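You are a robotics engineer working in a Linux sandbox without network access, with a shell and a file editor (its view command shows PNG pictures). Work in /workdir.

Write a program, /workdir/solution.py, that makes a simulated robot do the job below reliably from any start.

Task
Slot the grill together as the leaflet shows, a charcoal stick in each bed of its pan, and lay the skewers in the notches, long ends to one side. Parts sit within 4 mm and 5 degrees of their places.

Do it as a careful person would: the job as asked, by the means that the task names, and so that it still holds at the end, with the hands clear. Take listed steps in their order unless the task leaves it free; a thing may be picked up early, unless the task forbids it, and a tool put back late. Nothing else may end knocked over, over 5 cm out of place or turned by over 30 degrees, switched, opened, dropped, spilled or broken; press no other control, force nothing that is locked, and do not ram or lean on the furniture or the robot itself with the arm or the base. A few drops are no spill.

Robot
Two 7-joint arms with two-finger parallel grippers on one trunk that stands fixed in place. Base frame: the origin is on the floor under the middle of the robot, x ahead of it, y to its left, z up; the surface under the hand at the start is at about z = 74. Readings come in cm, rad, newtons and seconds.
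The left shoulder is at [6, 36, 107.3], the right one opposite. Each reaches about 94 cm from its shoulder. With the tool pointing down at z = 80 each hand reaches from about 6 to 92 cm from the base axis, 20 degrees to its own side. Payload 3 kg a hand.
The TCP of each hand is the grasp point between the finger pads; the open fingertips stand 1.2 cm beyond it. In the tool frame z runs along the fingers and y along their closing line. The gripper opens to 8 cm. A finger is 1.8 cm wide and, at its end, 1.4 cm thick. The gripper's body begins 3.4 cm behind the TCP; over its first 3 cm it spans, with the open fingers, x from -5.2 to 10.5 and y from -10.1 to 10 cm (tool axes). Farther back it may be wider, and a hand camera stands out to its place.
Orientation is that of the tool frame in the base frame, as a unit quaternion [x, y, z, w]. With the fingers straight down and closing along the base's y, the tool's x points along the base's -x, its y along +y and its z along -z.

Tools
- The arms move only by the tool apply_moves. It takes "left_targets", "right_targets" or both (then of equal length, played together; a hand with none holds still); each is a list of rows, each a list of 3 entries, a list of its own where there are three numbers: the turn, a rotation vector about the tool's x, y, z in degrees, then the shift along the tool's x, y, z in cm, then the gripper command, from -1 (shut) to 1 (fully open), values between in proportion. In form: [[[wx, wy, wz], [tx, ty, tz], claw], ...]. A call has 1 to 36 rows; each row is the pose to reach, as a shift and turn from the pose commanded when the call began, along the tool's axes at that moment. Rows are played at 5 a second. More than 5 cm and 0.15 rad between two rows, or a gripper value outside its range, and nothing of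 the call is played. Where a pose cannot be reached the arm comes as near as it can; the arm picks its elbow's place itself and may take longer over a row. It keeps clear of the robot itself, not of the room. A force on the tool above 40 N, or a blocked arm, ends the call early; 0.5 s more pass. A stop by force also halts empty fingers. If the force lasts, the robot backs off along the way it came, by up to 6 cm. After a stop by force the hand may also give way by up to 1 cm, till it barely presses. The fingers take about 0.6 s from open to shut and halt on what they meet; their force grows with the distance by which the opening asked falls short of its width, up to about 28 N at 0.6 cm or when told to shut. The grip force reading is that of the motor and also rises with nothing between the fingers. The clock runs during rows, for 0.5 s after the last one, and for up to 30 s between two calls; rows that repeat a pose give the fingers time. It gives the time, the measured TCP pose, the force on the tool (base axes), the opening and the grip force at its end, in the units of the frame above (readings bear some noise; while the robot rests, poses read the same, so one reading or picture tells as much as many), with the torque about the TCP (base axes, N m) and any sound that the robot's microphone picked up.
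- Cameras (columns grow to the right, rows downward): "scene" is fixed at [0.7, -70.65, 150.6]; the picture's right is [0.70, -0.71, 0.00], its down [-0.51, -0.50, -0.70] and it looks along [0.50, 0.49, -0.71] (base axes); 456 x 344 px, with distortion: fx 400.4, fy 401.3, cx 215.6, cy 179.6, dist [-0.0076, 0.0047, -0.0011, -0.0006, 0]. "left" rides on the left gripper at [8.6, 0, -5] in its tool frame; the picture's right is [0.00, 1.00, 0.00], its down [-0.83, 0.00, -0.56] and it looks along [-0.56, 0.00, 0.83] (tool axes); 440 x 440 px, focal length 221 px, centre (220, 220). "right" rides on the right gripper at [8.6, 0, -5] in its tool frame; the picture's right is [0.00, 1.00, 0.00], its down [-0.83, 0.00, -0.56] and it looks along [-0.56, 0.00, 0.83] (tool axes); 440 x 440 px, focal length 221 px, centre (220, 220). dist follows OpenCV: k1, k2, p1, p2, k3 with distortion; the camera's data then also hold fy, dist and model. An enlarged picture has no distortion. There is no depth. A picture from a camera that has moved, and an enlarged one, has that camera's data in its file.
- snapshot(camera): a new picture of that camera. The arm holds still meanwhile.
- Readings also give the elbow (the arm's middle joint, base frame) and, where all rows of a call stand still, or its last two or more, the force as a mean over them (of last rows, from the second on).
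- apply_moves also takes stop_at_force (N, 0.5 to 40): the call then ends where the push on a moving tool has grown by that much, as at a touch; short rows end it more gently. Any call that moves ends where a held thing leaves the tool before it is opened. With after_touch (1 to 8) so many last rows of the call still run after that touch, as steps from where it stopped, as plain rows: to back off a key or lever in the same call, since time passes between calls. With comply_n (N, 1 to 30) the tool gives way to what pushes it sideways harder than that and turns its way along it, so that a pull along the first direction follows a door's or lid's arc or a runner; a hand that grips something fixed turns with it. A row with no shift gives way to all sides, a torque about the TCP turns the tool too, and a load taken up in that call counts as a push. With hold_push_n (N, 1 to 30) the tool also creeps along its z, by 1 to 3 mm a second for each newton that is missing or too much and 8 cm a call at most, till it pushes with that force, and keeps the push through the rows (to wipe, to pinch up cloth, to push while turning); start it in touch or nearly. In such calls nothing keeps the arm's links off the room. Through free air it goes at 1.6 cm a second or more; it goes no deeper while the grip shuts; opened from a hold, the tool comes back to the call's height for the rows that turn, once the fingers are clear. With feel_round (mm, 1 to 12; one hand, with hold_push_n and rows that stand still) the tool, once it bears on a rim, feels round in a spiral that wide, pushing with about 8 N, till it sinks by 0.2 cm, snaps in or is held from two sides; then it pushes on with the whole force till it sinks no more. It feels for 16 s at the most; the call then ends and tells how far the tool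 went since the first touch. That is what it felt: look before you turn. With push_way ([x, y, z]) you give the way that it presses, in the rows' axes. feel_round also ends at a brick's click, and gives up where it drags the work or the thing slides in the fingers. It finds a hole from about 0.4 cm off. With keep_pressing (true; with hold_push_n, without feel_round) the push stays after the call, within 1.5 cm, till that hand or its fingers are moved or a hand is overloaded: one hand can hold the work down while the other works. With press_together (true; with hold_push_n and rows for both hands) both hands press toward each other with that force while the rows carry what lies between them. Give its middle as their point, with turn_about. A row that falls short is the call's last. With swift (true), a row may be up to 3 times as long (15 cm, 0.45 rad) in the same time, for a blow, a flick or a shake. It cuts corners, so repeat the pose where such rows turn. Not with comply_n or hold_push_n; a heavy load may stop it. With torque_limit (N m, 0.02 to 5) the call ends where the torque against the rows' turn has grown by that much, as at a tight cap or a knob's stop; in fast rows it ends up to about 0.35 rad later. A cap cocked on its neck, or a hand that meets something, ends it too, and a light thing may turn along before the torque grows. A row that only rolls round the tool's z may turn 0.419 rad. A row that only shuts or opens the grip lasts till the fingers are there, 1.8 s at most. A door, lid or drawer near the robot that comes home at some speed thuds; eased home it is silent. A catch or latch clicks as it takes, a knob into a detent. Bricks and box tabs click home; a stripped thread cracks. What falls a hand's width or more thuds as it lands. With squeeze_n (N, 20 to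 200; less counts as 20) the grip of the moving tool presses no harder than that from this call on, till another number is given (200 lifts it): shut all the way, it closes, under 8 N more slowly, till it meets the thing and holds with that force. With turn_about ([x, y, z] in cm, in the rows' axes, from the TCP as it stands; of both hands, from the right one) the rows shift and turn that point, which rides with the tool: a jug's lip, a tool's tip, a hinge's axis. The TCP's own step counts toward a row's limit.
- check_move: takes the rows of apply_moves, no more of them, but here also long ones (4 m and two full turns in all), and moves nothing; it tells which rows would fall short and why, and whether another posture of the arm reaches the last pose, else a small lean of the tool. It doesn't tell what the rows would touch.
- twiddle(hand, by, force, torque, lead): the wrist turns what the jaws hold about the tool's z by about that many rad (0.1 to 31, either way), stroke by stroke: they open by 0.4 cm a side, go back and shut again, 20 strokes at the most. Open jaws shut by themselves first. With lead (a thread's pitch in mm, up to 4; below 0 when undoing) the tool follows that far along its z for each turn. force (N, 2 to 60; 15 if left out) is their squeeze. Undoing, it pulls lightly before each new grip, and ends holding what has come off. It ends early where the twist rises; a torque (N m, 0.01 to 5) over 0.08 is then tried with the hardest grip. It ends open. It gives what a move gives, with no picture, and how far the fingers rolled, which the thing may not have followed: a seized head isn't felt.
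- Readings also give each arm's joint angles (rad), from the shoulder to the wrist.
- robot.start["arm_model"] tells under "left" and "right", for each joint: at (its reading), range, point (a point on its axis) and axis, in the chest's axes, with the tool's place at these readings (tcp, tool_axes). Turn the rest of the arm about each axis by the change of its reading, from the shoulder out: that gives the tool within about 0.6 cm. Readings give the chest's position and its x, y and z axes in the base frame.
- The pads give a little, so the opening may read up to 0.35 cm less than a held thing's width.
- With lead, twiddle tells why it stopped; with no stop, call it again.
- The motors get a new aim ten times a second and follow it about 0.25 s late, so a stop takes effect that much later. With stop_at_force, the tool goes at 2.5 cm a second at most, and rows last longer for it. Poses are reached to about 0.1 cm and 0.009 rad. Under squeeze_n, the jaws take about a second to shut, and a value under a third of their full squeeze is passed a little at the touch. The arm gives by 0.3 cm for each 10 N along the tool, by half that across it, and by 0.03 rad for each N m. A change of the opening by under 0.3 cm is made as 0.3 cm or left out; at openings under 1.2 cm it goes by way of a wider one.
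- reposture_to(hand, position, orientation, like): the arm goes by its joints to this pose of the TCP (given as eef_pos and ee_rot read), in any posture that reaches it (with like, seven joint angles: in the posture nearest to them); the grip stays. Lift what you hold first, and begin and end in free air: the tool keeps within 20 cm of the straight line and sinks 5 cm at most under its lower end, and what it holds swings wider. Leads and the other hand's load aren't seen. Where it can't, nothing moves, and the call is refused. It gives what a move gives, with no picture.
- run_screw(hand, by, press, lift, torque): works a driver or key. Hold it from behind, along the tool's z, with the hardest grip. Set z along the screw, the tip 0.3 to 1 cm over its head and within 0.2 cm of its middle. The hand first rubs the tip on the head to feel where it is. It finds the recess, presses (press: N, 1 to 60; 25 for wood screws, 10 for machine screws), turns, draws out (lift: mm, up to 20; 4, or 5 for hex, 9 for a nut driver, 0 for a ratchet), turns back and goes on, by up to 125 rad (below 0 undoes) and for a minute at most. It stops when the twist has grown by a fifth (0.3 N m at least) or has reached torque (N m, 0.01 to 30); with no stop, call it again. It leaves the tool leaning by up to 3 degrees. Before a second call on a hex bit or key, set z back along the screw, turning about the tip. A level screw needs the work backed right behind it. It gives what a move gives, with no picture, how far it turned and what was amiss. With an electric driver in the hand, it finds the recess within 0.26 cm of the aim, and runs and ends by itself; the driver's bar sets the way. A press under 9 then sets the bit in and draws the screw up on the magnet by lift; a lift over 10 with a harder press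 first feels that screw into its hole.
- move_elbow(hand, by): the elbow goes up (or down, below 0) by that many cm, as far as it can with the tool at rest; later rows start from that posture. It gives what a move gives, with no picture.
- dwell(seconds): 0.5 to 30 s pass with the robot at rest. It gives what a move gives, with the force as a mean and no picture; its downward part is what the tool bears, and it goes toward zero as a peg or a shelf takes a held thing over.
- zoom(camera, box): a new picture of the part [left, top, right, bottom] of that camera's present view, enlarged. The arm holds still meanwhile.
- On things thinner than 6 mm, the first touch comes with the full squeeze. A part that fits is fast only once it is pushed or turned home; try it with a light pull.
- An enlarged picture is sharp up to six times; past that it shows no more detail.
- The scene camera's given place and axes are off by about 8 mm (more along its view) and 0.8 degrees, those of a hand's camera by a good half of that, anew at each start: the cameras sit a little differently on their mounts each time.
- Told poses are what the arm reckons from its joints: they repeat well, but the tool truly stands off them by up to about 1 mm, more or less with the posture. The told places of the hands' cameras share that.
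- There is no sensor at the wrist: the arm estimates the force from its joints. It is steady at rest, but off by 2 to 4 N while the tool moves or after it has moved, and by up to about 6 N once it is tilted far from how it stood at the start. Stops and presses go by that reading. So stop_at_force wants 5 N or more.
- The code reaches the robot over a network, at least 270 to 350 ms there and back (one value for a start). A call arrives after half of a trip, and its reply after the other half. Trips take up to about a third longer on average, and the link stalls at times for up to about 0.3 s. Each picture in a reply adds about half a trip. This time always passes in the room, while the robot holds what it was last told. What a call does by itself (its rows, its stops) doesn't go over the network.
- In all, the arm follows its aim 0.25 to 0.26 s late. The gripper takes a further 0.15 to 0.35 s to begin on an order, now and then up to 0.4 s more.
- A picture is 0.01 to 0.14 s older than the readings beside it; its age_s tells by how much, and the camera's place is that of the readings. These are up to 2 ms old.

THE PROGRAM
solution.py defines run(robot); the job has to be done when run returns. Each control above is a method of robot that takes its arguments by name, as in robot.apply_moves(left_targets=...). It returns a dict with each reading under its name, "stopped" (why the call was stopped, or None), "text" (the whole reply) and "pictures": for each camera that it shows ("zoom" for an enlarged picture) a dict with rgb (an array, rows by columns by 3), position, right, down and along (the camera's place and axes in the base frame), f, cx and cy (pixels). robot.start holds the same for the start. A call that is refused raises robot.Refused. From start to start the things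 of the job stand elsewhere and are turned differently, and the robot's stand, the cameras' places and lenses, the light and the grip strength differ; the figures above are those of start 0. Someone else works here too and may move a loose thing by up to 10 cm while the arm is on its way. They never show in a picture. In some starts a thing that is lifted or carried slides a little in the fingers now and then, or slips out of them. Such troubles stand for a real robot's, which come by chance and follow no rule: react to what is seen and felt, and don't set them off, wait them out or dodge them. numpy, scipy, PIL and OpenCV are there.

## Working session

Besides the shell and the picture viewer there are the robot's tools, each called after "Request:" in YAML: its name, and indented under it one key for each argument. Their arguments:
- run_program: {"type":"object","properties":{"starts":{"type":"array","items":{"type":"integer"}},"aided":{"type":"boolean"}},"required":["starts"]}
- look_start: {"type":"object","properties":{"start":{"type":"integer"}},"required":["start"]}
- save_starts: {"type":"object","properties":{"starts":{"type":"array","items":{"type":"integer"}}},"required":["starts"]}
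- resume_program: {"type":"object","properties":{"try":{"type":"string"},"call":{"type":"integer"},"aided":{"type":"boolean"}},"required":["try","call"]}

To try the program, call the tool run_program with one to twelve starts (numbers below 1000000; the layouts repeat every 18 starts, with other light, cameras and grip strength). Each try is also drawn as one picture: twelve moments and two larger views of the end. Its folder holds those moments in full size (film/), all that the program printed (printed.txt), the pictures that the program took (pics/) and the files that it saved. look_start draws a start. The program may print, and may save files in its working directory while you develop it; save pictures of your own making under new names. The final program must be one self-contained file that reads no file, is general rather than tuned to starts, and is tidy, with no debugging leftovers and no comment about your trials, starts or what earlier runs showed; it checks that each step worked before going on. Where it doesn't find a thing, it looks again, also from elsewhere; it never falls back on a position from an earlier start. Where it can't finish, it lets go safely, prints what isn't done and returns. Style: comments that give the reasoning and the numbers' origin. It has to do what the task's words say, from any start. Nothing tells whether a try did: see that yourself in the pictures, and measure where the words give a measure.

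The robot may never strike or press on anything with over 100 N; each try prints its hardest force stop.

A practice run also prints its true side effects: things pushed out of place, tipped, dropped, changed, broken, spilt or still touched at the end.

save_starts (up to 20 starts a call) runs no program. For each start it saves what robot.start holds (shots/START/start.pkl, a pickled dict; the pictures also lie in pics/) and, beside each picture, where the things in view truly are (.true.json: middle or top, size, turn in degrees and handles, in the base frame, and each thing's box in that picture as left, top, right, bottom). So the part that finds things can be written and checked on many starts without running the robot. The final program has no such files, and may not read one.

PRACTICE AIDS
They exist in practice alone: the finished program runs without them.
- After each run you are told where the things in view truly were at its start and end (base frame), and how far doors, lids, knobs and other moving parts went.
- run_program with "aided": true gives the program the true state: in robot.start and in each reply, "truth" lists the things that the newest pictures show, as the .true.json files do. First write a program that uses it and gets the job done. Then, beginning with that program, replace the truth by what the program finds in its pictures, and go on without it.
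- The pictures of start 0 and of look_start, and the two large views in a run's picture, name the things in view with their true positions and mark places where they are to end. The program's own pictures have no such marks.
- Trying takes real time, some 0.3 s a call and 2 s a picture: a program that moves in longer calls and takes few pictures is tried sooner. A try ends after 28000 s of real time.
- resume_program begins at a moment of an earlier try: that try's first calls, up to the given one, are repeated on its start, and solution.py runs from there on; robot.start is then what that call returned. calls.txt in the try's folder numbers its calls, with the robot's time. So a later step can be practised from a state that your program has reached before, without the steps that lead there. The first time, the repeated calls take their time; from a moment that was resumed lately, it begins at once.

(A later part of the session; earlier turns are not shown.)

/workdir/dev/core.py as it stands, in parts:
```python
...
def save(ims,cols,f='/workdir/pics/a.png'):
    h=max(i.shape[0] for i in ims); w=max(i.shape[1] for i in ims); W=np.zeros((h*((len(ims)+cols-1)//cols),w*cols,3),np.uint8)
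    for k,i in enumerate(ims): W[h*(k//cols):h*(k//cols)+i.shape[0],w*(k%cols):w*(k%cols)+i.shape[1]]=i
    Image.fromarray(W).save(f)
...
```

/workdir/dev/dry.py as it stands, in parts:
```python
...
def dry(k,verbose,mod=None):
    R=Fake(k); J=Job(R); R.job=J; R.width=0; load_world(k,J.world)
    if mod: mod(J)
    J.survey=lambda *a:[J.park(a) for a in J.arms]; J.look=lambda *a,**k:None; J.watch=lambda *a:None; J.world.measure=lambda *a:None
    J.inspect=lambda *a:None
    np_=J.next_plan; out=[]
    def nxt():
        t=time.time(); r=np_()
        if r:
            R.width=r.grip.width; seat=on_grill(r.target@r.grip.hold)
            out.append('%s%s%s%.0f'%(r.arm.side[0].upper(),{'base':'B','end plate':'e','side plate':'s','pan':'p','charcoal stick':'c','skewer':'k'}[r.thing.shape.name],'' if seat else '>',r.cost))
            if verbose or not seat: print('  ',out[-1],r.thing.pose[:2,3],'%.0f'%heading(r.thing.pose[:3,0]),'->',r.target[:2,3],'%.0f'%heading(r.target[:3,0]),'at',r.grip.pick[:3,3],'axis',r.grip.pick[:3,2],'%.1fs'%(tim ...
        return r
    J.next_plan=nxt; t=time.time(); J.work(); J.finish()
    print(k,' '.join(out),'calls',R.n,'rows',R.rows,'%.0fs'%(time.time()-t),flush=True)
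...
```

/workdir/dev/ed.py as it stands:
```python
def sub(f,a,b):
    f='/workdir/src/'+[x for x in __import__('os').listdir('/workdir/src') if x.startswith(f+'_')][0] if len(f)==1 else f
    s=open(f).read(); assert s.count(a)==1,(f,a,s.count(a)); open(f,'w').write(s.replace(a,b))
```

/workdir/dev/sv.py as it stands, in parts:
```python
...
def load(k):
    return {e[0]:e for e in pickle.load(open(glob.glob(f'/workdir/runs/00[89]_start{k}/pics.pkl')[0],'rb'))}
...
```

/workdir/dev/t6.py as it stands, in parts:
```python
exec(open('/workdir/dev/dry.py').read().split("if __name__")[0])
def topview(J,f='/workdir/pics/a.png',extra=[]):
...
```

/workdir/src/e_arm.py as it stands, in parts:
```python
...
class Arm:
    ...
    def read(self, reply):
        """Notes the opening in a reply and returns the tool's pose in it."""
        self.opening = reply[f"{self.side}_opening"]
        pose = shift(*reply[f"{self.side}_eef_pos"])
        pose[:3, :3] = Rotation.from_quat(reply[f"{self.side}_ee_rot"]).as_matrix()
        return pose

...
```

```bash
cd /workdir && python - <<'EOF'
exec(open('/workdir/dev/ed.py').read())
sub('/workdir/dev/dry.py',"J.inspect=lambda *a:None","J.find_grill=J.find_load=lambda *a:None")
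EOF
(timeout 500 python dev/dry.py q 3 6 9 > /tmp/d1.txt 2>&1 &) ; timeout 500 python dev/dry.py q 15 0 2 2>&1 | cut -c1-170; sleep 5; cut -c1-170 /tmp/d1.txt
```

```text
   Lc>12 [92.41 18.16] 33 -> [72. 45.] -120 at [-2.53  0.07  0.52] axis [ 0.53 -0.11 -0.84] 0.4s
   Lc>5 [88.07 47.81] -92 -> [84. 45.] -90 at [-0.   -0.87  0.39] axis [ 0.    0.17 -0.98] 2.2s
   Lc>13 [93.36 36.31] -139 -> [84. 45.] 180 at [ 1.36 -0.12  0.55] axis [-0.43  0.2  -0.88] 1.9s
   Rk>10 [ 86.1  -29.21] -83 -> [ 54. -12.] 150 at [ 6.3  -0.28  0.77] axis [ 0.    0.34 -0.94] 1.2s
The grill is built and laid.
15 Lc>12 Le1 Le0 Lp0 Lc0 Lc5 Lc>5 Lc0 Lc>13 Lc0 Ls1 Ls0 Rk1 Rk1 Rk0 Rk1 Rk1 Rk0 Rk>10 Lk0 calls 294 rows 3052 27s
   Rk>6 [ 56.56 -33.27] 180 -> [ 60. -36.] 180 at [6.3 0.  0.7] axis [ 0.  0. -1.] 5.4s
   Rk>5 [ 60. -36.] 180 -> [36.  3.] -150 at [6.3 0.  0.7] axis [ 0.  0. -1.] 4.6s
   Lc>4 [53.5  23.91] 162 -> [60. 33.] 180 at [ 0.  -0.8  0.4] axis [ 0.  0. -1.] 9.5s
   Rc>6 [31.97 13.28] -79 -> [ 39. -12.] -120 at [-0.   -0.14  0.38] axis [ 0.    0.34 -0.94] 2.4s
The grill is built and laid.
0 Rk>6 Rk>5 Re0 Re0 Lp0 Lc0 Lc1 Lc>4 Lc0 Rc>6 Lc0 Rs0 Rs0 Rk0 Rk0 Rk1 Rk1 Rk0 Rk1 Rk1 calls 291 rows 2969 37s
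The grill is built and laid.
2 Re0 Re0 Lp0 Lc1 Lc3 Lc3 Lc5 Rs0 Ls0 Rk0 Rk1 Rk1 Rk1 Rk1 Rk1 Rk0 calls 242 rows 2547 11s
   Lc>8 [70.76 27.04] -101 -> [78.  6.] -120 at [1.34 0.05 0.57] axis [-0.38 -0.08 -0.92] 4.2s
   Rk>10 [ 42.19 -31.79] 80 -> [45. 24.] 150 at [-5.   -0.    0.69] axis [-0.14  0.   -0.99] 19.9s
The grill is built and laid.
3 Lc>8 Le0 Le0 Lp0 Lc0 Rc0 Lc0 Lc0 Ls0 Ls0 Rk1 Rk0 Rk1 Rk0 Rk1 Rk3 Rk>10 Rk0 calls 269 rows 2884 46s
   RB>7 [ 75.07 -11.62] -179 -> [ 70.57 -10.12] -119 at [12.5  0.   3.1] axis [ 0.  0. -1.] 2.7s
   Lc>15 [83.15  4.53] -47 -> [75. 27.] -60 at [-2.44  0.17  0.55] axis [ 0.38 -0.27 -0.88] 2.1s
   Lc>5 [89.1  25.37] -92 -> [75. 27.] -150 at [-0.   -0.14  0.38] axis [ 0.    0.34 -0.94] 1.5s
The grill is built and laid.
6 RB>7 Re0 Le0 Rp0 Lc1 Rc1 Lc>15 Lc0 Lc>5 Lc1 Rs0 Rs0 Rk1 Rk0 Rk1 Rk1 Rk1 Rk0 Rk0 calls 285 rows 2841 21s
```

Request:
run_program:
  starts: [15,6,9,3,18,20]
  aided: true

```text
start 15: the program ran to its end; ended at 990 s after 400 calls; force stops 0; side effects: none; picture: runs/017_start15/film.png
truly, at the start (base frame, cm): grill base middle [73.3, 1.8, 76.0], turned -94.0 degrees; grill end plate middle [67.6, 25.9, 79.8], turned -94.0 degrees; notched side plate middle [68.2, 33.9, 78.6], turned -4.0 degrees; grill end plate middle [67.3, 21.9, 79.8], turned -94.0 degrees; notched side plate middle [67.9, 29.9, 78.6], turned -4.0 degrees; charcoal pan middle [55.7, 0.4, 75.2], turned -106.0 degrees; charcoal stick middle [58.2, 43.8, 75.5], turned 65.0 degrees; charcoal stick middle [92.6, 18.0, 75.5], turned 123.0 degrees; charcoal stick middle [93.6, 36.2, 75.5], turned 133.0 degrees; charcoal stick middle [88.3, 47.8, 75.5], turned -2.0 degrees; pork skewer middle [54.9, -31.6, 76.1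], turned -2.0 degrees; pork skewer middle [59.2, -31.7, 76.1], turned -2.0 degrees; pork skewer middle [63.5, -31.9, 76.1], turned -2.0 degrees; pork skewer middle [67.8, -32.0, 76.1], turned -2.0 degrees; pork skewer middle [72.1, -32.1, 76.1], turned -2.0 degrees; pork skewer middle [76.4, -32.3, 76.1], turned -2.0 degrees
truly, at the end (base frame, cm): grill base middle [73.3, 1.8, 76.0], turned -94.0 degrees; grill end plate middle [74.2, 14.2, 80.6], turned -94.0 degrees; notched side plate middle [68.8, 2.1, 84.4], turned -94.0 degrees; grill end plate middle [72.4, -10.7, 80.6], turned -94.0 degrees; notched side plate middle [77.8, 1.5, 84.4], turned -94.0 degrees; charcoal pan middle [73.3, 1.7, 81.7], turned -94.0 degrees; charcoal stick middle [73.0, -1.1, 82.4], turned 86.0 degrees; charcoal stick middle [72.7, -6.7, 82.4], turned -94.0 degrees; charcoal stick middle [73.9, 9.9, 82.4], turned 85.0 degrees; charcoal stick middle [73.5, 4.4, 82.4], turned -94.0 degrees; pork skewer middle [69.7, -4.8, 87.6], turned -94.0 degrees; pork skewer middle [69.9, -1.4, 87.6], turned -94.0 degrees; pork skewer middle [69.9, 2.0, 87.6], turned -94.0 degrees; pork skewer middle [70.5, 5.4, 87.6], turned -94.0 degrees; pork skewer middle [70.6, 8.8, 87.6], turned -94.0 degrees; pork skewer middle [70.8, 12.2, 87.6], turned -94.0 degrees
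The grill is built and laid.
calls 400 time 990 cpu 63

start 6: the program ran to its end; ended at 693 s after 275 calls; force stops 0; side effects: sg side1 is still touched; sg coal3 is still touched; picture: runs/017_start6/film.png
truly, at the start (base frame, cm): grill base middle [75.1, -11.6, 76.0], turned -179.0 degrees; grill end plate middle [61.7, 10.3, 79.8], turned -92.0 degrees; notched side plate middle [62.0, 18.3, 78.6], turned -2.0 degrees; grill end plate middle [61.6, 6.3, 79.8], turned -92.0 degrees; notched side plate middle [61.9, 14.3, 78.6], turned -2.0 degrees; charcoal pan middle [48.9, -13.6, 75.2], turned -94.0 degrees; charcoal stick middle [44.4, 9.5, 75.5], turned 90.0 degrees; charcoal stick middle [61.2, 31.5, 75.5], turned -24.0 degrees; charcoal stick middle [83.2, 4.5, 75.5], turned -137.0 degrees; charcoal stick middle [89.2, 25.4, 75.5], turned -2.0 degrees; pork skewer middle [48.1, -52.2, 76.1], turned 13.0 degrees; pork skewer middle [52.3, -51.2, 76.1], turned 13.0 degrees; pork skewer middle [56.5, -50.3, 76.1], turned 13.0 degrees; pork skewer middle [60.7, -49.3, 76.1], turned 13.0 degrees; pork skewer middle [69.8, -29.6, 75.1], turned 67.0 degrees; pork skewer middle [69.1, -47.4, 76.1], turned 13.0 degrees
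truly, at the end (base frame, cm): grill base middle [70.7, -10.1, 76.0], turned -119.0 degrees; grill end plate middle [76.7, 1.0, 80.6], turned -119.0 degrees; notched side plate middle [67.6, 13.8, 78.6], turned -31.0 degrees; grill end plate middle [64.6, -21.0, 80.6], turned -119.0 degrees; notched side plate middle [65.5, 10.6, 78.6], turned -31.0 degrees; charcoal pan middle [70.5, -10.1, 81.7], turned -119.0 degrees; charcoal stick middle [69.2, -12.6, 82.4], turned 62.0 degrees; charcoal stick middle [66.5, -17.3, 82.4], turned -118.0 degrees; charcoal stick middle [82.5, 3.5, 81.6], turned 165.0 degrees; charcoal stick middle [71.9, -7.6, 82.4], turned -119.0 degrees; pork skewer middle [48.1, -52.2, 76.1], turned 13.0 degrees; pork skewer middle [52.3, -51.2, 76.1], turned 13.0 degrees; pork skewer middle [56.5, -50.3, 76.1], turned 13.0 degrees; pork skewer middle [60.7, -49.3, 76.1], turned 13.0 degrees; pork skewer middle [69.8, -29.6, 75.1], turned 67.0 degrees; pork skewer middle [69.1, -47.4, 76.1], turned 13.0 degrees
#119 Trouble: the charcoal stick slipped out of the fingers.
#220 Trouble: something lies under the charcoal stick.
#225 Trouble: something lies under the charcoal stick.
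#245 Trouble: something lies under the charcoal stick.
#250 Trouble: something lies under the charcoal stick.
#270 Trouble: something lies under the charcoal stick.
#275 The hands are not clear: something lies under the charcoal stick.
Not done: 1 x charcoal stick, 2 x side plate, 7 x skewer.
calls 275 time 692 cpu 70

start 9: the program ran to its end; ended at 937 s after 365 calls; force stops 0; side effects: none; picture: runs/017_start9/film.png
truly, at the start (base frame, cm): grill base middle [75.5, 5.0, 76.0], turned -90.0 degrees; grill end plate middle [63.8, 28.7, 79.8], turned -97.0 degrees; notched side plate middle [64.8, 36.6, 78.6], turned -7.0 degrees; grill end plate middle [63.4, 24.7, 79.8], turned -97.0 degrees; notched side plate middle [64.3, 32.7, 78.6], turned -7.0 degrees; charcoal pan middle [56.8, 4.4, 75.2], turned -70.0 degrees; charcoal stick middle [64.8, 44.7, 75.5], turned -134.0 degrees; charcoal stick middle [85.4, 26.7, 75.5], turned 38.0 degrees; charcoal stick middle [68.5, 55.9, 75.5], turned -87.0 degrees; charcoal stick middle [86.4, 43.7, 75.5], turned -148.0 degrees; pork skewer middle [54.3, -26.8, 76.1], turned 170.0 degrees; pork skewer middle [60.6, -25.8, 76.1], turned -11.0 degrees; pork skewer middle [64.8, -26.6, 76.1], turned -11.0 degrees; pork skewer middle [69.0, -27.4, 76.1], turned -11.0 degrees; pork skewer middle [73.2, -28.3, 76.1], turned -11.0 degrees; pork skewer middle [77.7, -26.3, 76.1], turned -12.0 degrees
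truly, at the end (base frame, cm): grill base middle [73.9, 4.9, 76.0], turned -90.0 degrees; grill end plate middle [73.8, 17.4, 80.6], turned -90.0 degrees; notched side plate middle [69.3, 4.9, 84.4], turned -90.0 degrees; grill end plate middle [73.8, -7.6, 80.6], turned -90.0 degrees; notched side plate middle [78.3, 4.9, 84.4], turned -90.0 degrees; charcoal pan middle [73.7, 4.7, 81.7], turned -90.0 degrees; charcoal stick middle [73.8, 7.4, 82.4], turned -90.0 degrees; charcoal stick middle [73.7, 13.0, 82.4], turned 90.0 degrees; charcoal stick middle [73.6, -3.5, 82.4], turned -89.0 degrees; charcoal stick middle [73.8, 1.9, 82.4], turned 90.0 degrees; pork skewer middle [70.9, 15.1, 87.6], turned -90.0 degrees; pork skewer middle [70.9, -5.3, 87.6], turned -90.0 degrees; pork skewer middle [70.8, -1.9, 87.6], turned -90.0 degrees; pork skewer middle [70.9, 8.3, 87.6], turned -90.0 degrees; pork skewer middle [70.7, 4.9, 87.6], turned -90.0 degrees; pork skewer middle [70.9, 1.5, 87.6], turned -90.0 degrees
The grill is built and laid.
calls 365 time 936 cpu 68

start 3: the program ran to its end; ended at 1095 s after 414 calls; force stops 0; side effects: none; picture: runs/017_start3/film.png
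truly, at the start (base frame, cm): grill base middle [62.7, 3.8, 76.0], turned -91.0 degrees; grill end plate middle [57.0, 33.1, 79.8], turned -105.0 degrees; notched side plate middle [59.2, 40.8, 78.6], turned -15.0 degrees; grill end plate middle [56.0, 29.2, 79.8], turned -105.0 degrees; notched side plate middle [58.1, 36.9, 78.6], turned -15.0 degrees; charcoal pan middle [47.6, 6.2, 75.2], turned -93.0 degrees; charcoal stick middle [43.1, 25.0, 75.5], turned -66.0 degrees; charcoal stick middle [64.7, 55.9, 75.5], turned -164.0 degrees; charcoal stick middle [81.3, 19.0, 75.5], turned 144.0 degrees; charcoal stick middle [70.9, 27.0, 75.5], turned 169.0 degrees; pork skewer middle [42.7, -28.7, 75.2], turned 81.0 degrees; pork skewer middle [51.6, -27.3, 76.1], turned 3.0 degrees; pork skewer middle [55.9, -27.1, 76.1], turned 3.0 degrees; pork skewer middle [60.2, -26.9, 76.1], turned 3.0 degrees; pork skewer middle [64.5, -26.7, 76.1], turned 3.0 degrees; pork skewer middle [68.8, -26.5, 76.1], turned 3.0 degrees
truly, at the end (base frame, cm): grill base middle [62.7, 3.8, 76.0], turned -91.0 degrees; grill end plate middle [62.9, 16.2, 80.6], turned -91.0 degrees; notched side plate middle [58.2, 3.8, 84.4], turned -91.0 degrees; grill end plate middle [62.5, -8.8, 80.6], turned -91.0 degrees; notched side plate middle [67.2, 3.7, 84.4], turned -91.0 degrees; charcoal pan middle [62.6, 3.7, 81.7], turned -91.0 degrees; charcoal stick middle [62.6, 0.8, 82.4], turned -91.0 degrees; charcoal stick middle [62.8, 12.0, 82.4], turned 89.0 degrees; charcoal stick middle [62.7, 6.4, 82.4], turned 89.0 degrees; charcoal stick middle [62.5, -4.6, 82.4], turned 89.0 degrees; pork skewer middle [59.5, -6.4, 87.6], turned -90.0 degrees; pork skewer middle [59.7,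 13.9, 87.6], turned -90.0 degrees; pork skewer middle [59.6, 10.5, 87.6], turned -90.0 degrees; pork skewer middle [59.5, 7.2, 87.6], turned -90.0 degrees; pork skewer middle [59.6, 3.7, 87.6], turned -90.0 degrees; pork skewer middle [59.5, 0.3, 87.6], turned -90.0 degrees
#254 Trouble: the skewer slipped out of the fingers.
The grill is built and laid.
calls 414 time 1094 cpu 102

start 18: the program ran to its end; ended at 985 s after 397 calls; force stops 0; side effects: none; picture: runs/017_start18/film.png
truly, at the start (base frame, cm): grill base middle [55.5, -15.0, 76.0], turned -90.0 degrees; grill end plate middle [51.7, 8.4, 79.8], turned -83.0 degrees; notched side plate middle [50.7, 16.3, 78.6], turned 7.0 degrees; grill end plate middle [52.2, 4.4, 79.8], turned -83.0 degrees; notched side plate middle [51.2, 12.3, 78.6], turned 7.0 degrees; charcoal pan middle [40.6, -14.1, 75.2], turned -96.0 degrees; charcoal stick middle [32.0, 13.5, 75.5], turned 11.0 degrees; charcoal stick middle [60.0, 35.5, 75.5], turned -92.0 degrees; charcoal stick middle [53.6, 24.1, 75.5], turned -108.0 degrees; charcoal stick middle [76.9, 0.3, 75.5], turned 138.0 degrees; pork skewer middle [35.0, -48.5, 76.1], turned -3.0 degrees; pork skewer middle [53.4, -33.1, 75.1], turned -90.0 degrees; pork skewer middle [43.5, -49.0, 76.1], turned -3.0 degrees; pork skewer middle [29.6, -17.8, 75.1], turned 171.0 degrees; pork skewer middle [52.1, -49.5, 76.1], turned -3.0 degrees; pork skewer middle [56.4, -49.7, 76.1], turned -3.0 degrees
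truly, at the end (base frame, cm): grill base middle [58.5, -15.2, 76.0], turned -89.0 degrees; grill end plate middle [58.2, -2.7, 80.6], turned -89.0 degrees; notched side plate middle [53.9, -15.3, 84.4], turned -89.0 degrees; grill end plate middle [58.7, -27.7, 80.6], turned -89.0 degrees; notched side plate middle [63.0, -15.1, 84.4], turned -89.0 degrees; charcoal pan middle [58.4, -15.0, 81.7], turned -89.0 degrees; charcoal stick middle [58.2, -6.7, 82.4], turned -89.0 degrees; charcoal stick middle [58.6, -23.3, 82.4], turned -89.0 degrees; charcoal stick middle [58.3, -12.4, 82.4], turned -89.0 degrees; charcoal stick middle [58.4, -18.0, 82.4], turned 90.0 degrees; pork skewer middle [55.5, -25.4, 87.6], turned -89.0 degrees; pork skewer middle [55.2, -5.0, 87.6], turned -89.0 degrees; pork skewer middle [55.2, -8.4, 87.6], turned -89.0 degrees; pork skewer middle [55.6, -22.0, 87.6], turned -89.0 degrees; pork skewer middle [55.3, -15.2, 87.6], turned -89.0 degrees; pork skewer middle [55.2, -18.7, 87.6], turned -89.0 degrees
The grill is built and laid.
calls 397 time 984 cpu 71

start 20: the program ran to its end; ended at 1469 s after 617 calls; force stops 0; side effects: sg skewer5 broken; picture: runs/017_start20/film.png
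truly, at the start (base frame, cm): grill base middle [65.2, -9.0, 76.0], turned -84.0 degrees; grill end plate middle [59.1, 14.8, 79.8], turned -94.0 degrees; notched side plate middle [59.6, 22.7, 78.6], turned -4.0 degrees; grill end plate middle [58.8, 10.8, 79.8], turned -94.0 degrees; notched side plate middle [59.3, 18.8, 78.6], turned -4.0 degrees; charcoal pan middle [48.7, -9.2, 75.2], turned 83.0 degrees; charcoal stick middle [79.3, 30.7, 75.5], turned 45.0 degrees; charcoal stick middle [43.6, 11.1, 75.5], turned -139.0 degrees; charcoal stick middle [57.0, 32.1, 75.5], turned -3.0 degrees; charcoal stick middle [82.3, 18.4, 75.5], turned 13.0 degrees; pork skewer middle [48.0, -39.9, 76.1], turned -5.0 degrees; pork skewer middle [42.2, -38.2, 75.1], turned 178.0 degrees; pork skewer middle [56.6, -40.7, 76.1], turned -5.0 degrees; pork skewer middle [60.8, -41.1, 76.1], turned -5.0 degrees; pork skewer middle [65.1, -41.5, 76.1], turned -5.0 degrees; pork skewer middle [69.4, -41.9, 76.1], turned -5.0 degrees
truly, at the end (base frame, cm): grill base middle [65.2, -9.0, 76.0], turned -84.0 degrees; grill end plate middle [64.0, 3.5, 80.6], turned -84.0 degrees; notched side plate middle [60.8, -9.5, 84.4], turned -84.0 degrees; grill end plate middle [66.5, -21.4, 80.6], turned -84.0 degrees; notched side plate middle [69.8, -8.6, 84.4], turned -84.0 degrees; charcoal pan middle [65.2, -8.9, 81.7], turned 96.0 degrees; charcoal stick middle [64.9, -6.1, 82.4], turned 96.0 degrees; charcoal stick middle [65.5, -11.6, 82.4], turned -84.0 degrees; charcoal stick middle [66.0, -17.0, 82.4], turned -84.0 degrees; charcoal stick middle [64.4, -0.6, 82.4], turned 96.0 degrees; pork skewer middle [61.5, 0.9, 87.6], turned -84.0 degrees; pork skewer middle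 [63.2, -19.5, 87.6], turned -84.0 degrees; pork skewer middle [62.8, -16.1, 87.6], turned -84.0 degrees; pork skewer middle [62.6, -12.7, 87.6], turned -84.0 degrees; pork skewer middle [62.2, -9.3, 87.6], turned -84.0 degrees; pork skewer middle [62.0, -5.9, 87.6], turned -84.0 degrees
#257 Trouble: the hand met something on its way to the skewer.
#403 Trouble: the skewer does not go home.
The grill is built and laid.
calls 617 time 1468 cpu 92
```

View /workdir/runs/017_start6/film.png

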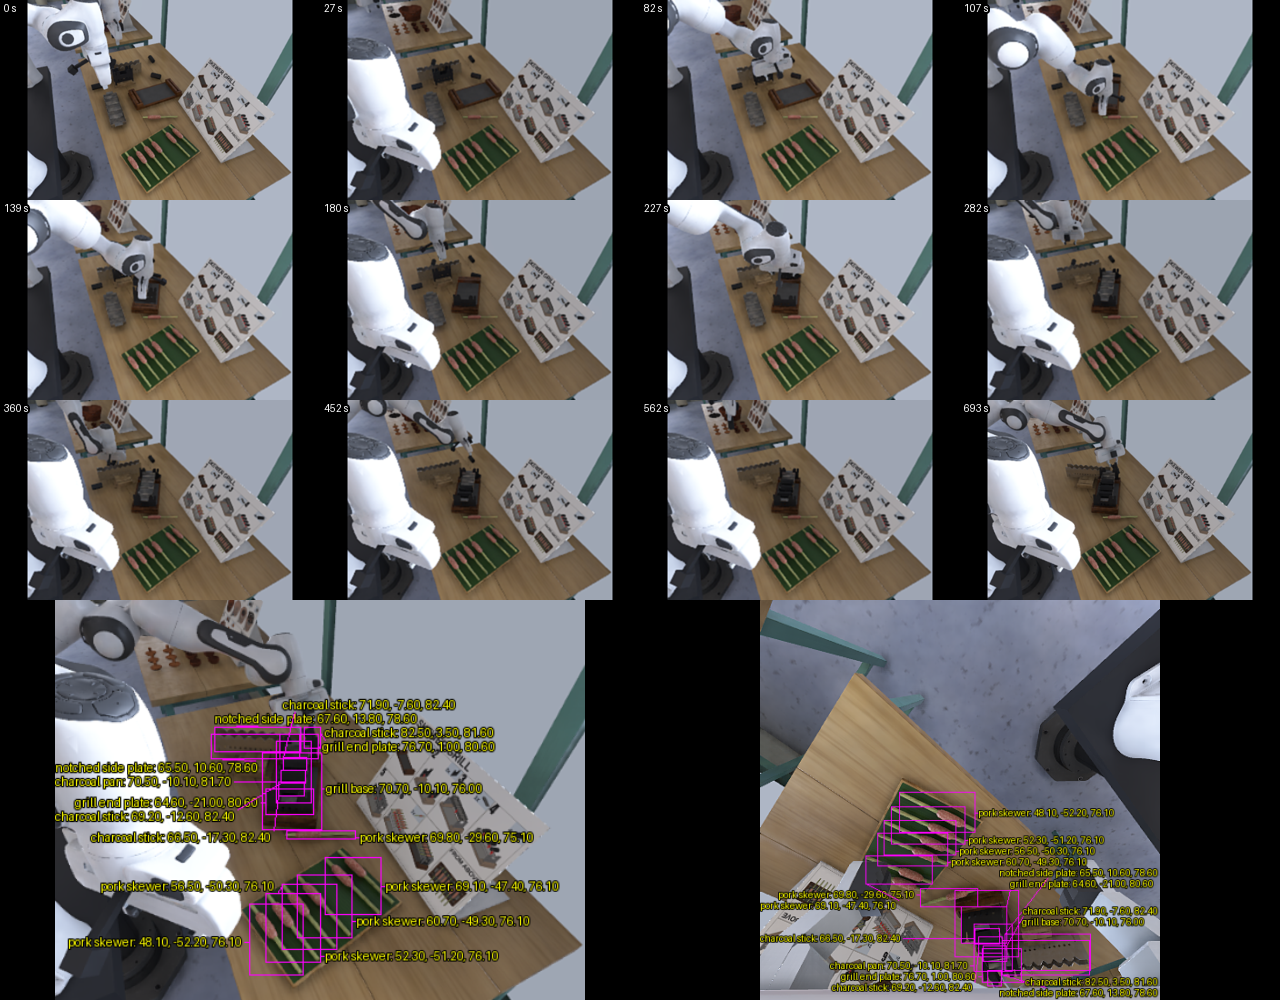

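```bash
cd /workdir && cat dev/lg.sh; for r in 15 6 9 3 18 20; do echo "== $r"; grep -E "PLAN|TROUBLE" runs/017_start$r/log.txt | sed -E 's/ grip .*//; s/charcoal //; s/t[0-9]+ //' | awk '{printf "%s %s %s %s %s|", $1,$2=="PLAN"?"":$2,substr($3,1,1),$4,$5=="cost"?$6:$7}'; echo; done
```

```text
#!/bin/sh
# lg.sh run from to [all]
f=/workdir/runs/$1/log.txt
awk -v a=$2 -v b=$3 '{n=substr($1,2)+0} n>=a && n<=b' $f | if [ "$4" = all ]; then cat; else grep -v search | awk '!/ play / || /gentle/'; fi | sed -E 's/ +/ /g; s/\[ /[/g; s/ \]/]/g; s/charcoal //; s/ t[0-9]+ / /; s/ elb \[[^]]*\]//; s/-0\. /0 /g; s/ gentle//' | cut -c1-150
== 15
#27  l stick 11.8|#31  l stick 16.3|#37  l stick 8.5|#45  l end 1.3|#67  l end 0.0|#88  l pan 0.0|#110  l stick 0.2|#129  l stick 4.8|#147  l stick 4.7|#160  l stick 0.2|#178  l stick 12.7|#193  l stick 0.2|#212  l side 0.9|#234  l side 0.1|#256  r skewer 1.1|#275  r skewer 0.8|#293  r skewer 1.0|#311  r skewer 0.6|#329  r skewer 1.2|#347  r skewer 0.3|#365  r skewer 3.2|#383  N 0.0s |#400  N 0.0s |
== 6
#27  r base 7.2|#41  r end 0.1|#64  l end 0.1|#87  r pan 0.1|#110  l stick 1.2|#119 TROUBLE t stick of|#138  l stick 1.2|#155  r stick 1.2|#175  l stick 5.1|#191  l stick 0.9|#209  l stick 15.1|#220 TROUBLE s lies stick|#225 TROUBLE s lies stick|#243  l stick 1.9|#245 TROUBLE s lies stick|#250 TROUBLE s lies stick|#268  l stick 1.9|#270 TROUBLE s lies stick|#275 TROUBLE s lies stick|
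== 9
#27  l base 1.9|#39  l end 0.8|#61  l end 0.1|#84  r pan 0.1|#105  l stick 0.2|#125  l stick 1.9|#143  l stick 5.9|#161  l stick 6.4|#179  l side 0.2|#201  l side 0.1|#223  r skewer 1.0|#240  r skewer 0.8|#258  r skewer 2.0|#276  r skewer 2.2|#294  r skewer 1.7|#312  r skewer 2.2|#330  r skewer 1.9|#348  N 0.0s |#365  N 0.0s |
== 3
#27  l stick 7.6|#40  l end 0.1|#63  l end 0.1|#84  l pan 0.0|#106  l stick 0.1|#124  r stick 0.1|#145  l stick 0.1|#164  l stick 0.1|#182  l side 0.1|#205  l side 0.1|#227  r skewer 1.0|#245  r skewer 1.4|#254 TROUBLE t skewer of|#274  r skewer 0.9|#291  r skewer 0.7|#309  r skewer 1.3|#327  r skewer 1.5|#345  r skewer 2.6|#363  r skewer 9.7|#378  r skewer 0.4|#397  N 0.0s |#414  N 0.0s |
== 18
#27  r skewer 6.5|#41  r end 0.1|#63  r end 0.0|#84  l pan 0.1|#106  l stick 0.4|#125  l stick 0.8|#143  l stick 3.6|#156  l stick 0.2|#174  r stick 6.7|#192  r stick 0.1|#210  r side 0.1|#233  r side 0.2|#256  r skewer 0.3|#274  r skewer 0.5|#292  r skewer 0.7|#310  r skewer 1.0|#328  r skewer 0.3|#346  r skewer 1.3|#362  r skewer 1.4|#380  N 0.0s |#397  N 0.0s |
== 20
#27  r end 0.1|#48  r end 0.0|#71  l pan 0.0|#94  l stick 1.2|#113  l stick 2.5|#131  l stick 2.7|#149  l stick 4.0|#167  r side 0.1|#192  l side 0.1|#214  r skewer 0.4|#233  r skewer 0.9|#251  r skewer 1.0|#257 TROUBLE t hand on|#276  r skewer 0.3|#293  r skewer 0.0|#307  l skewer 0.0|#323  l skewer 0.0|#337  r skewer 1.1|#366  r skewer 0.7|#380  r skewer 1.2|#403 TROUBLE t skewer go|#429  r skewer 0.0|#443  l skewer 0.0|#459  l skewer 0.0|#473  l skewer 0.0|#487  r skewer 0.0|#503  l skewer 0.0|#519  l skewer 0.0|#533  l skewer 0.0|#547  r skewer 1.1|#566  r skewer 0.3|#584  r skewer 2.4|#600  N 0.0s |#617  N 0.0s |
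```

```bash
cd /workdir && dev/lg.sh 017_start6 110 120 all; echo; dev/lg.sh 017_start6 209 226 all; python - <<'EOF'
import pickle,numpy as np
st,calls=pickle.load(open('/workdir/runs/017_start6/rec.pkl','rb'))
last=None
for n,(name,kw,r) in enumerate(calls):
    T=r.get('truth')
    if T and r.get('pictures'):
        s=[(np.round(t['middle'][:2],1).tolist(),t.get('turn')) for t in T if t['name']=='notched side plate']
        if s and s!=last: print(n+1,r['time'],s); last=s
EOF
```

```text
#110 fit base 1 [70.61 -10.11 73.88] y61.1 step [-0.01 -0.07 -0.12 -0.01 -0.06 -0.03] sup 0.77 err [-0.09 -0.01 -0.12]
#110 fit base 1 [70.61 -10.11 73.87] y61.1 step [-0.01 -0.07 -0.13 -0.01 -0.06 -0.04] sup 0.76 err [-0.09 -0.01 -0.13]
#110 fit pan 1 [70.38 -9.95 80.41] y-119.0 step [0.01 -0.1 -0.09 0.05 -0.01 -0.24] sup 0.92 err [-0.12 0.05 -0.09]
#110 PLAN left stick cost 1.2 from [61.12 31.51 75.49] y-113.7 to [66.33 -17.25 82.33] y151.0 grip [-0.09 0. -0.61 0. 8. 0.] 0.4s
#111 play r 3 [67.07 -8.16 92.] y-118.7 off 0.03 0.0 op 1.46 F [-0.5, 0.1, -0.1] 
#112 play r 31 [32.75 -60.25 108.27] y-135.0 off 0.11 0.3 op 1.46 F [-0.3, 0.6, 0.7] 
#113 play l 18 [60.63 30.41 92.] y66.3 off 0.28 0.4 op 5.2 F [-1.6, -0.6, 0.8] 
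#114 play l 5 [60.63 30.41 84.03] y66.3 off 0.05 0.1 op 5.2 F [-0.4, 0.3, 1.4] 
#115 fit stick 1 [61.11 31.49 75.49] y-113.9 step [0.02 0.01 -0.01 0. 0. -0.2] sup 1.00 err [-0.09 -0.01 -0.01]
#116 play l 3 [60.74 30.64 82.05] y66.1 off 0.05 0.2 op 5.2 F [-1.4, -0.6, -1.3] 
#117 play l 18 [61.08 31.41 76.11] y66.1 off 0.08 0.3 op 5.2 F [-2.3, 0.7, 1.1]
#118 play l 2 [61.08 31.41 76.11] y66.1 off 0.12 0.4 op 3.36 F [-1.5, 1.0, 3.3] 
#119 REPLY stopped in row 3 (left hand): the held thing left the tool; the commanded pose is now the measured one []
#119 play l 3 [61.08 31.41 78.61] y66.1 off 0.05 0.3 op 0.0 F [-1.0, -0.7, -1.2] 
#119 TROUBLE the stick slipped out of the fingers
#120 play l 2 [61.08 31.41 78.61] y66.1 off 0.04 0.3 op 0.0 F [-1.0, -0.6, -1.5] 

#209 fit stick 1 [71.78 -7.64 82.4] y150.9 step [0.03 0.02 -0.03 0.04 -0.21 -0.07] sup 0.94 err [-0.12 -0.04 0.]
#209 PLAN left stick cost 15.1 from [83.08 4.53 75.49] y133.3 to [75. 27. 75.5] y90.0 grip [-2.44 -0.17 -0.55 -35.24 -11.11 -141.32] 1.9s
#210 play l 3 [71.75 -7.71 92.] y-29.0 off 0.07 0.1 op 7.12 F [-1.9, -0.7, -0.3] 
#211 play l 27 [80.98 10.13 92.] y98.3 off 0.15 0.3 op 7.12 F [-1.2, 0.4, 0.1] 
#212 play l 5 [80.98 10.13 83.1] y98.3 off 0.10 0.4 op 7.12 F [-1.9, 1.5, 1.1] 
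#213 fit stick 1 [83.16 4.37 75.5] y133.2 step [-0.17 0.05 0 0 0 -0.17] sup 1.00 err [-0.04 -0.13 -0.]
#214 play l 3 [81.22 9.05 81.34] y98.2 off 0.08 0.2 op 7.12 F [-1.6, 0.7, 0.6] 
#215 play l 18 [81.62 6.26 76.05] y98.2 off 0.07 0.2 op 7.12 F [-0.3, 1.9, 0.4]
#216 play l 2 [81.62 6.26 76.05] y98.2 off 0.42 0.9 op 3.68 F [2.3, 4.1, 1.4] 
#217 play l 6 [81.88 6.58 87.59] y98.7 off 0.32 0.8 op 2.92 F [-1.4, 1.0, -1.0] 
#218 play l 11 [75. 29.49 87.55] y90.0 off 0.09 0.4 op 2.92 F [0.2, 0.8, -0.7] 
#219 play l 5 [75. 29.49 80.05] y90.0 off 0.12 0.3 op 2.92 F [-2.0, 1.5, 6.2] 
#220 REPLY stopped in row 4 (left hand): the force on the tool changed by as much as was asked; the commanded pose now lies on the row's line, as far 
#220 play l 13 [75. 29.49 76.05] y90.0 off 4.00 0.5 op 2.92 F [-1.4, 0.9, 0.7]
#220 TROUBLE something lies under the stick
#221 play l 2 [75.07 29.5 80.05] y90.0 off 0.07 0.5 op 2.92 F [-0.6, 1.0, 0.1] 
#222 play l 3 [75.07 29.5 82.05] y90.0 off 0.16 0.5 op 2.92 F [-1.1, 1.0, -1.2] 
#223 play l 4 [75. 29.38 87.12] y90.0 off 0.10 0.2 op 2.92 F [-0.7, 0.0, -1.4] 
#224 play l 11 [81.88 6.58 87.59] y98.7 off 0.10 0.3 op 2.92 F [-1.4, 2.2, 0.7] 
#225 REPLY stopped in row 21 (left hand): the force on the tool changed by as much as was asked; the commanded pose now lies on the row's line, as far
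#225 play l 31 [81.88 6.58 76.09] y98.7 off 4.01 0.3 op 2.92 F [0.3, 3.2, 1.5]
#225 TROUBLE something lies under the stick
#226 play l 2 [82. 6.7 80.1] y98.4 off 0.09 0.3 op 2.92 F [2.7, 3.9, 0.4] Traceback (most recent call last):
  File "<stdin>", line 7, in <module>
KeyError: 'middle'
```

```bash
cd /workdir && python - <<'EOF'
import pickle,numpy as np
st,calls=pickle.load(open('/workdir/runs/017_start6/rec.pkl','rb'))
last=None
print([t for t in st['truth'] if t['name']=='notched side plate'][0])
for n,(name,kw,r) in enumerate(calls):
    T=r.get('truth')
    if T and r.get('pictures'):
        s=[[round(x,0) for x in (t.get('centre') or t.get('position') or t.get('middle'))[:2]] for t in T if t['name']=='notched side plate']
        if s and s!=last and len(s)==2: print(n+1,r['time'],s); last=s
print(calls[219][2]['text'][:400])
EOF
ls runs/017_start6/pics | tail -30 | tr '\n' ' '
```

```text
{'name': 'notched side plate', 'centre': [62.0, 18.3, 78.6], 'size': [29.0, 0.3, 7.6], 'yaw': -2.0, 'tilt': 0, 'foot_top_z': [74.8, 82.4]}
271_left.json 271_left.png 273_left.json 273_left.png 275_left.json 275_left.png 277_right.json 277_right.png 279_right.json 279_right.png 281_right.json 281_right.png 284_right.json 284_right.png 296_left.json 296_left.png 298_left.json 298_left.png 300_left.json 300_left.png 302_left.json 302_left.png 304_right.json 304_right.png 306_right.json 306_right.png 308_right.json 308_right.png 311_right.json 311_right.png Traceback (most recent call last):
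  File "<stdin>", line 9, in <module>
KeyError: 'time'
```

```bash
cd /workdir && python - <<'EOF'
import pickle,numpy as np
st,calls=pickle.load(open('/workdir/runs/017_start6/rec.pkl','rb'))
last=None
for n,(name,kw,r) in enumerate(calls):
    T=r.get('truth')
    if T and r.get('pictures'):
        s=[[round(x,0) for x in t['centre'][:2]] for t in T if t['name']=='notched side plate']
        if s and s!=last and len(s)==2: print(n+1,name,s); last=s
print(calls[219][2]['text'][:400])
EOF
grep -E "fit plate holder" runs/017_start6/log.txt | cut -c1-170
```

```text
4 zoom [[62.0, 18.0], [62.0, 14.0]]
254 snapshot [[68.0, 14.0], [66.0, 11.0]]
time: 541.3
left_eef_pos: [75.07, 29.5, 80.05]
left_ee_rot: [0.686, 0.685, -0.175, 0.173]
left_contact_force: [-1.4, 0.9, 0.7]
left_torque: [-0.21, -0.11, 0.11]
left_opening: 2.92
left_gripper_force: 41.4
left_joint angles: [-0.651, 1.065, 0.803, 1.58, -0.272, 0.777, -1.522]
left_elbow: [33.79, 49.7, 117.61]
right_eef_pos: [32.62, -60.0, 108.33]
right_ee_rot: [-0.381, 0.923, -0.015, -0.043]
right_
#27 t53  fit plate holder 8 [61.71 12.28 73.96] y-2.3 step [ 0.09 -0.09 -0.04 -0.   -0.    0.  ] sup 0.86 
#27 t53  fit plate holder 8 [61.7  12.28 74.  ] y-2.3 step [ 0.08 -0.09 -0.   -0.   -0.    0.  ] sup 0.86 
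#44 t118  fit plate holder 1 [61.72 12.25 73.99] y-2.0 step [ 0.01 -0.03 -0.01 -0.03 -0.01  0.21] sup 0.89 
#68 t175  fit plate holder 1 [61.69 12.17 73.93] y-2.3 step [-0.03 -0.08 -0.07 -0.01  0.   -0.21] sup 0.90 
#138 t338  fit plate holder 8 [61.69 12.25 73.96] y-2.2 step [-0.    0.08 -0.04 -0.    0.    0.03] sup 0.84 
#243 t596  fit plate holder 8 [61.71 12.31 73.93] y-2.2 step [ 0.02  0.06 -0.07 -0.01 -0.    0.05] sup 0.82 
#268 t663  fit plate holder 8 [62.02 11.81 74.  ] y-13.7 step [  0.32  -0.49  -0.     0.     0.   -11.54] sup 0.26 
#268 t663  fit plate holder 8 [61.5  10.62 73.97] y-31.1 step [ -0.15  -1.7   -0.03  -0.     0.01 -28.95] sup 0.62 
#268 t663  fit plate holder 8 [64.42  8.86 73.97] y-31.3 step [-0.07 -0.09 -0.03  0.    0.01 -0.51] sup 0.77 
#268 t663  fit plate holder 8 [64.44  8.85 74.  ] y-31.1 step [-0.05 -0.08 -0.   -0.    0.   -0.34] sup 0.77 
```

```bash
cd /workdir && python - <<'EOF'
exec(open('/workdir/dev/core.py').read())
st,calls=pickle.load(open('/workdir/runs/017_start6/rec.pkl','rb'))
ims=[]
for n in (213,229,231,244,245,246,254):
    for m in range(n,n+6):
        name,kw,r=calls[m-1]
        if name in('snapshot',) and 'left' in r['pictures']:
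            ims.append(r['pictures']['left']['rgb']); print(m); break
save([(255*(np.array(i)/255.)**.7).astype(np.uint8) for i in ims[:4]],4)
EOF
dev/lg.sh 017_start6 243 252 all | grep -v "fit "; dev/lg.sh 017_start15 27 45 all | grep -v "search" | awk 'NR>20' | grep -vE "fit (skewer|base|leaf|plate|pan)" | tail -32
```

```text
213
229
231
254
#243 PLAN left stick cost 1.9 from [34.12 58.99 106.48] y135.4 to [63. 30. 75.5] y60.0 grip [-2.44 -0.17 -0.55 -35.24 -11.11 -141.32] 0.4s
#244 play l 22 [64.25 32.16 80.05] y60.0 off 0.34 0.6 op 2.92 F [-1.0, 0.5, -0.2] 
#245 REPLY stopped in row 5 (left hand): the force on the tool changed by as much as was asked; the commanded pose now lies on the row's line, as far 
#245 play l 13 [64.25 32.16 76.05] y60.0 off 3.88 0.5 op 2.92 F [-1.3, 1.5, -0.2]
#245 TROUBLE something lies under the stick
#246 play l 2 [64.08 31.9 79.92] y59.6 off 0.02 0.0 op 2.92 F [-1.3, 1.4, -0.4] 
#247 play l 3 [64.08 31.9 81.92] y59.6 off 0.10 0.0 op 2.92 F [0.0, 0.6, -1.0] 
#248 play l 4 [64.08 31.9 86.92] y59.6 off 0.10 0.0 op 2.92 F [-0.2, 1.2, -1.7] 
#249 play l 14 [81.88 6.58 87.59] y98.7 off 0.15 0.3 op 2.92 F [0.5, 1.5, -0.9] 
#250 REPLY stopped in row 14 (left hand): the force on the tool changed by as much as was asked; the commanded pose now lies on the row's line, as far
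#250 play l 31 [81.88 6.58 76.09] y98.7 off 7.88 0.3 op 2.92 F [-1.3, 2.3, 1.8]
#250 TROUBLE something lies under the stick
#251 play l 2 [81.86 6.56 83.97] y98.7 off 0.01 0.0 op 2.92 F [-1.3, 2.3, 2.4] 
#252 play l 4 [81.86 6.56 87.97] y98.7 off 0.14 0.0 op 2.92 F [-0.6, 0.0, 0.5] 
#27 fit stick 8 [58.13 43.86 75.49] y155.3 step [0.1 -0.18 -0.01 0. 0 2.58] sup 0.97 err [-0.07 0.06 -0.01]
#27 fit stick 8 [58.14 43.83 75.5] y154.4 step [0.08 -0.16 0 0. 0. 1.68] sup 0.97 err [-0.06 0.03 -0.]
#27 fit stick 8 [88.16 47.8 75.5] y-91.7 step [-0.31 0.43 0 0 0 1.48] sup 0.96 err [-0.14 0. -0.]
#27 fit stick 8 [88.06 47.67 75.5] y-92.1 step [-0.17 0.34 0. 0 0 1.15] sup 0.93 err [-0.24 -0.13 0.]
#27 fit stick 8 [93.33 36.22 75.49] y43.0 step [-0.23 0.33 -0.01 0. 0. 1.58] sup 0.98 err [-0.27 0.02 -0.01]
#27 fit stick 8 [93.48 36.23 75.5] y42.1 step [-0.11 0.25 0 0. 0. 0.68] sup 0.95 err [-0.12 0.03 -0.]
#27 fit stick 8 [92.44 18.11 75.48] y32.9 step [-0.58 0.41 -0.02 0 0. -0.4] sup 0.87 err [-0.16 0.11 -0.02]
#27 fit stick 8 [92.7 18.22 75.5] y33.1 step [-0.3 0.35 0 0 0. -0.22] sup 0.79 err [0.1 0.22 -0.]
#27 PLAN left stick cost 11.8 from [92.44 18.11 75.48] y32.9 to [72. 45. 75.5] y-120.0 grip [2.53 0.07 -0.52 47.83 5.03 -161.49] 0.7s
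#28 play l 18 [63.73 50.24 100.21] y79.0 off 0.13 0.2 op 5.86 F [1.2, -0.5, 0.6] 
#29 play l 18 [86.2 15.24 92.] y20.9 off 0.14 0.4 op 5.86 F [2.7, 0.5, 1.2] 
#30 play l 6 [86.2 15.24 82.71] y20.9 off 0.16 0.4 op 5.86 F [1.0, -0.6, 0.0] 
#31 fit stick 1 [92.55 18.09 75.5] y33.3 step [0.09 -0.08 0 0. 0. 0.39] sup 1.00 err [-0.05 0.09 -0.]
#31 PLAN left stick cost 16.3 from [92.55 18.09 75.5] y33.3 to [75. 45. 75.5] y-120.0 grip [2.44 0.17 -0.55 35.24 11.11 -141.32] 0.8s
#32 play l 7 [86.67 17. 83.11] y-1.7 off 0.08 0.2 op 7.15 F [0.3, 0.7, 0.3] 
#33 fit stick 1 [92.56 18.07 75.5] y33.3 step [-0.01 -0.02 0 0 0. 0.02] sup 1.00 err [-0.04 0.07 -0.]
#34 play l 3 [87.61 16.95 81.34] y-1.7 off 0.13 0.2 op 7.15 F [1.0, -0.8, 0.3] 
#35 play l 18 [90.43 16.87 76.04] y-1.7 off 0.14 0.2 op 7.15 F [1.6, -0.6, -0.6]
#36 play l 2 [90.43 16.87 76.04] y-1.7 off 0.12 0.2 op 3.05 F [1.5, -0.5, -0.3] 
#37 play l 3 [90.43 16.87 78.54] y-1.7 off 0.09 0.1 op 3.05 F [1.1, -0.9, -1.0] 
#37 PLAN left stick cost 8.5 from [92.92 16.79 78.] y-1.7 to [75. 45. 75.5] y-120.0 grip [2.44 0.17 -0.55 35.24 11.11 -141.32] 0.3s
#38 play l 6 [90.43 16.87 88.54] y-1.7 off 0.14 0.1 op 3.05 F [0.1, -0.5, -1.9] 
#39 play l 26 [84.81 33.42 88.54] y119.2 off 0.15 0.6 op 3.05 F [0.9, -1.1, -1.6] 
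#40 play l 26 [76.25 47.16 88.54] y-120.0 off 0.03 0.4 op 3.05 F [-0.8, 0.0, -2.1] 
#41 play l 5 [76.25 47.16 80.05] y-120.0 off 0.13 0.4 op 3.05 F [1.4, -0.6, -2.6] 
#42 play l 13 [76.25 47.16 76.05] y-120.0 off 0.05 0.4 op 3.05 F [0.6, -1.1, -1.6]
#43 play l 2 [76.25 47.16 76.05] y-120.0 off 0.07 0.4 op 3.84 F [0.7, -1.2, -1.0] 
#44 play l 5 [78.12 50.41 83.11] y-120.0 off 0.19 0.3 op 3.84 F [1.0, -1.0, -1.4] 
#45 fit stick 1 [75.45 43.7 75.5] y-107.9 step [0.9 1.04 0 0. 0. 12.07] sup 1.00 err [-0.05 0.1 -0.]
#45 PLAN left end plate cost 1.3 from [67.25 21.93 74.8] y-4.0 to [72.41 -10.53 75.56] y-4.2 grip [0. 0. -7. 0. -5. 0.] 0.8s
```

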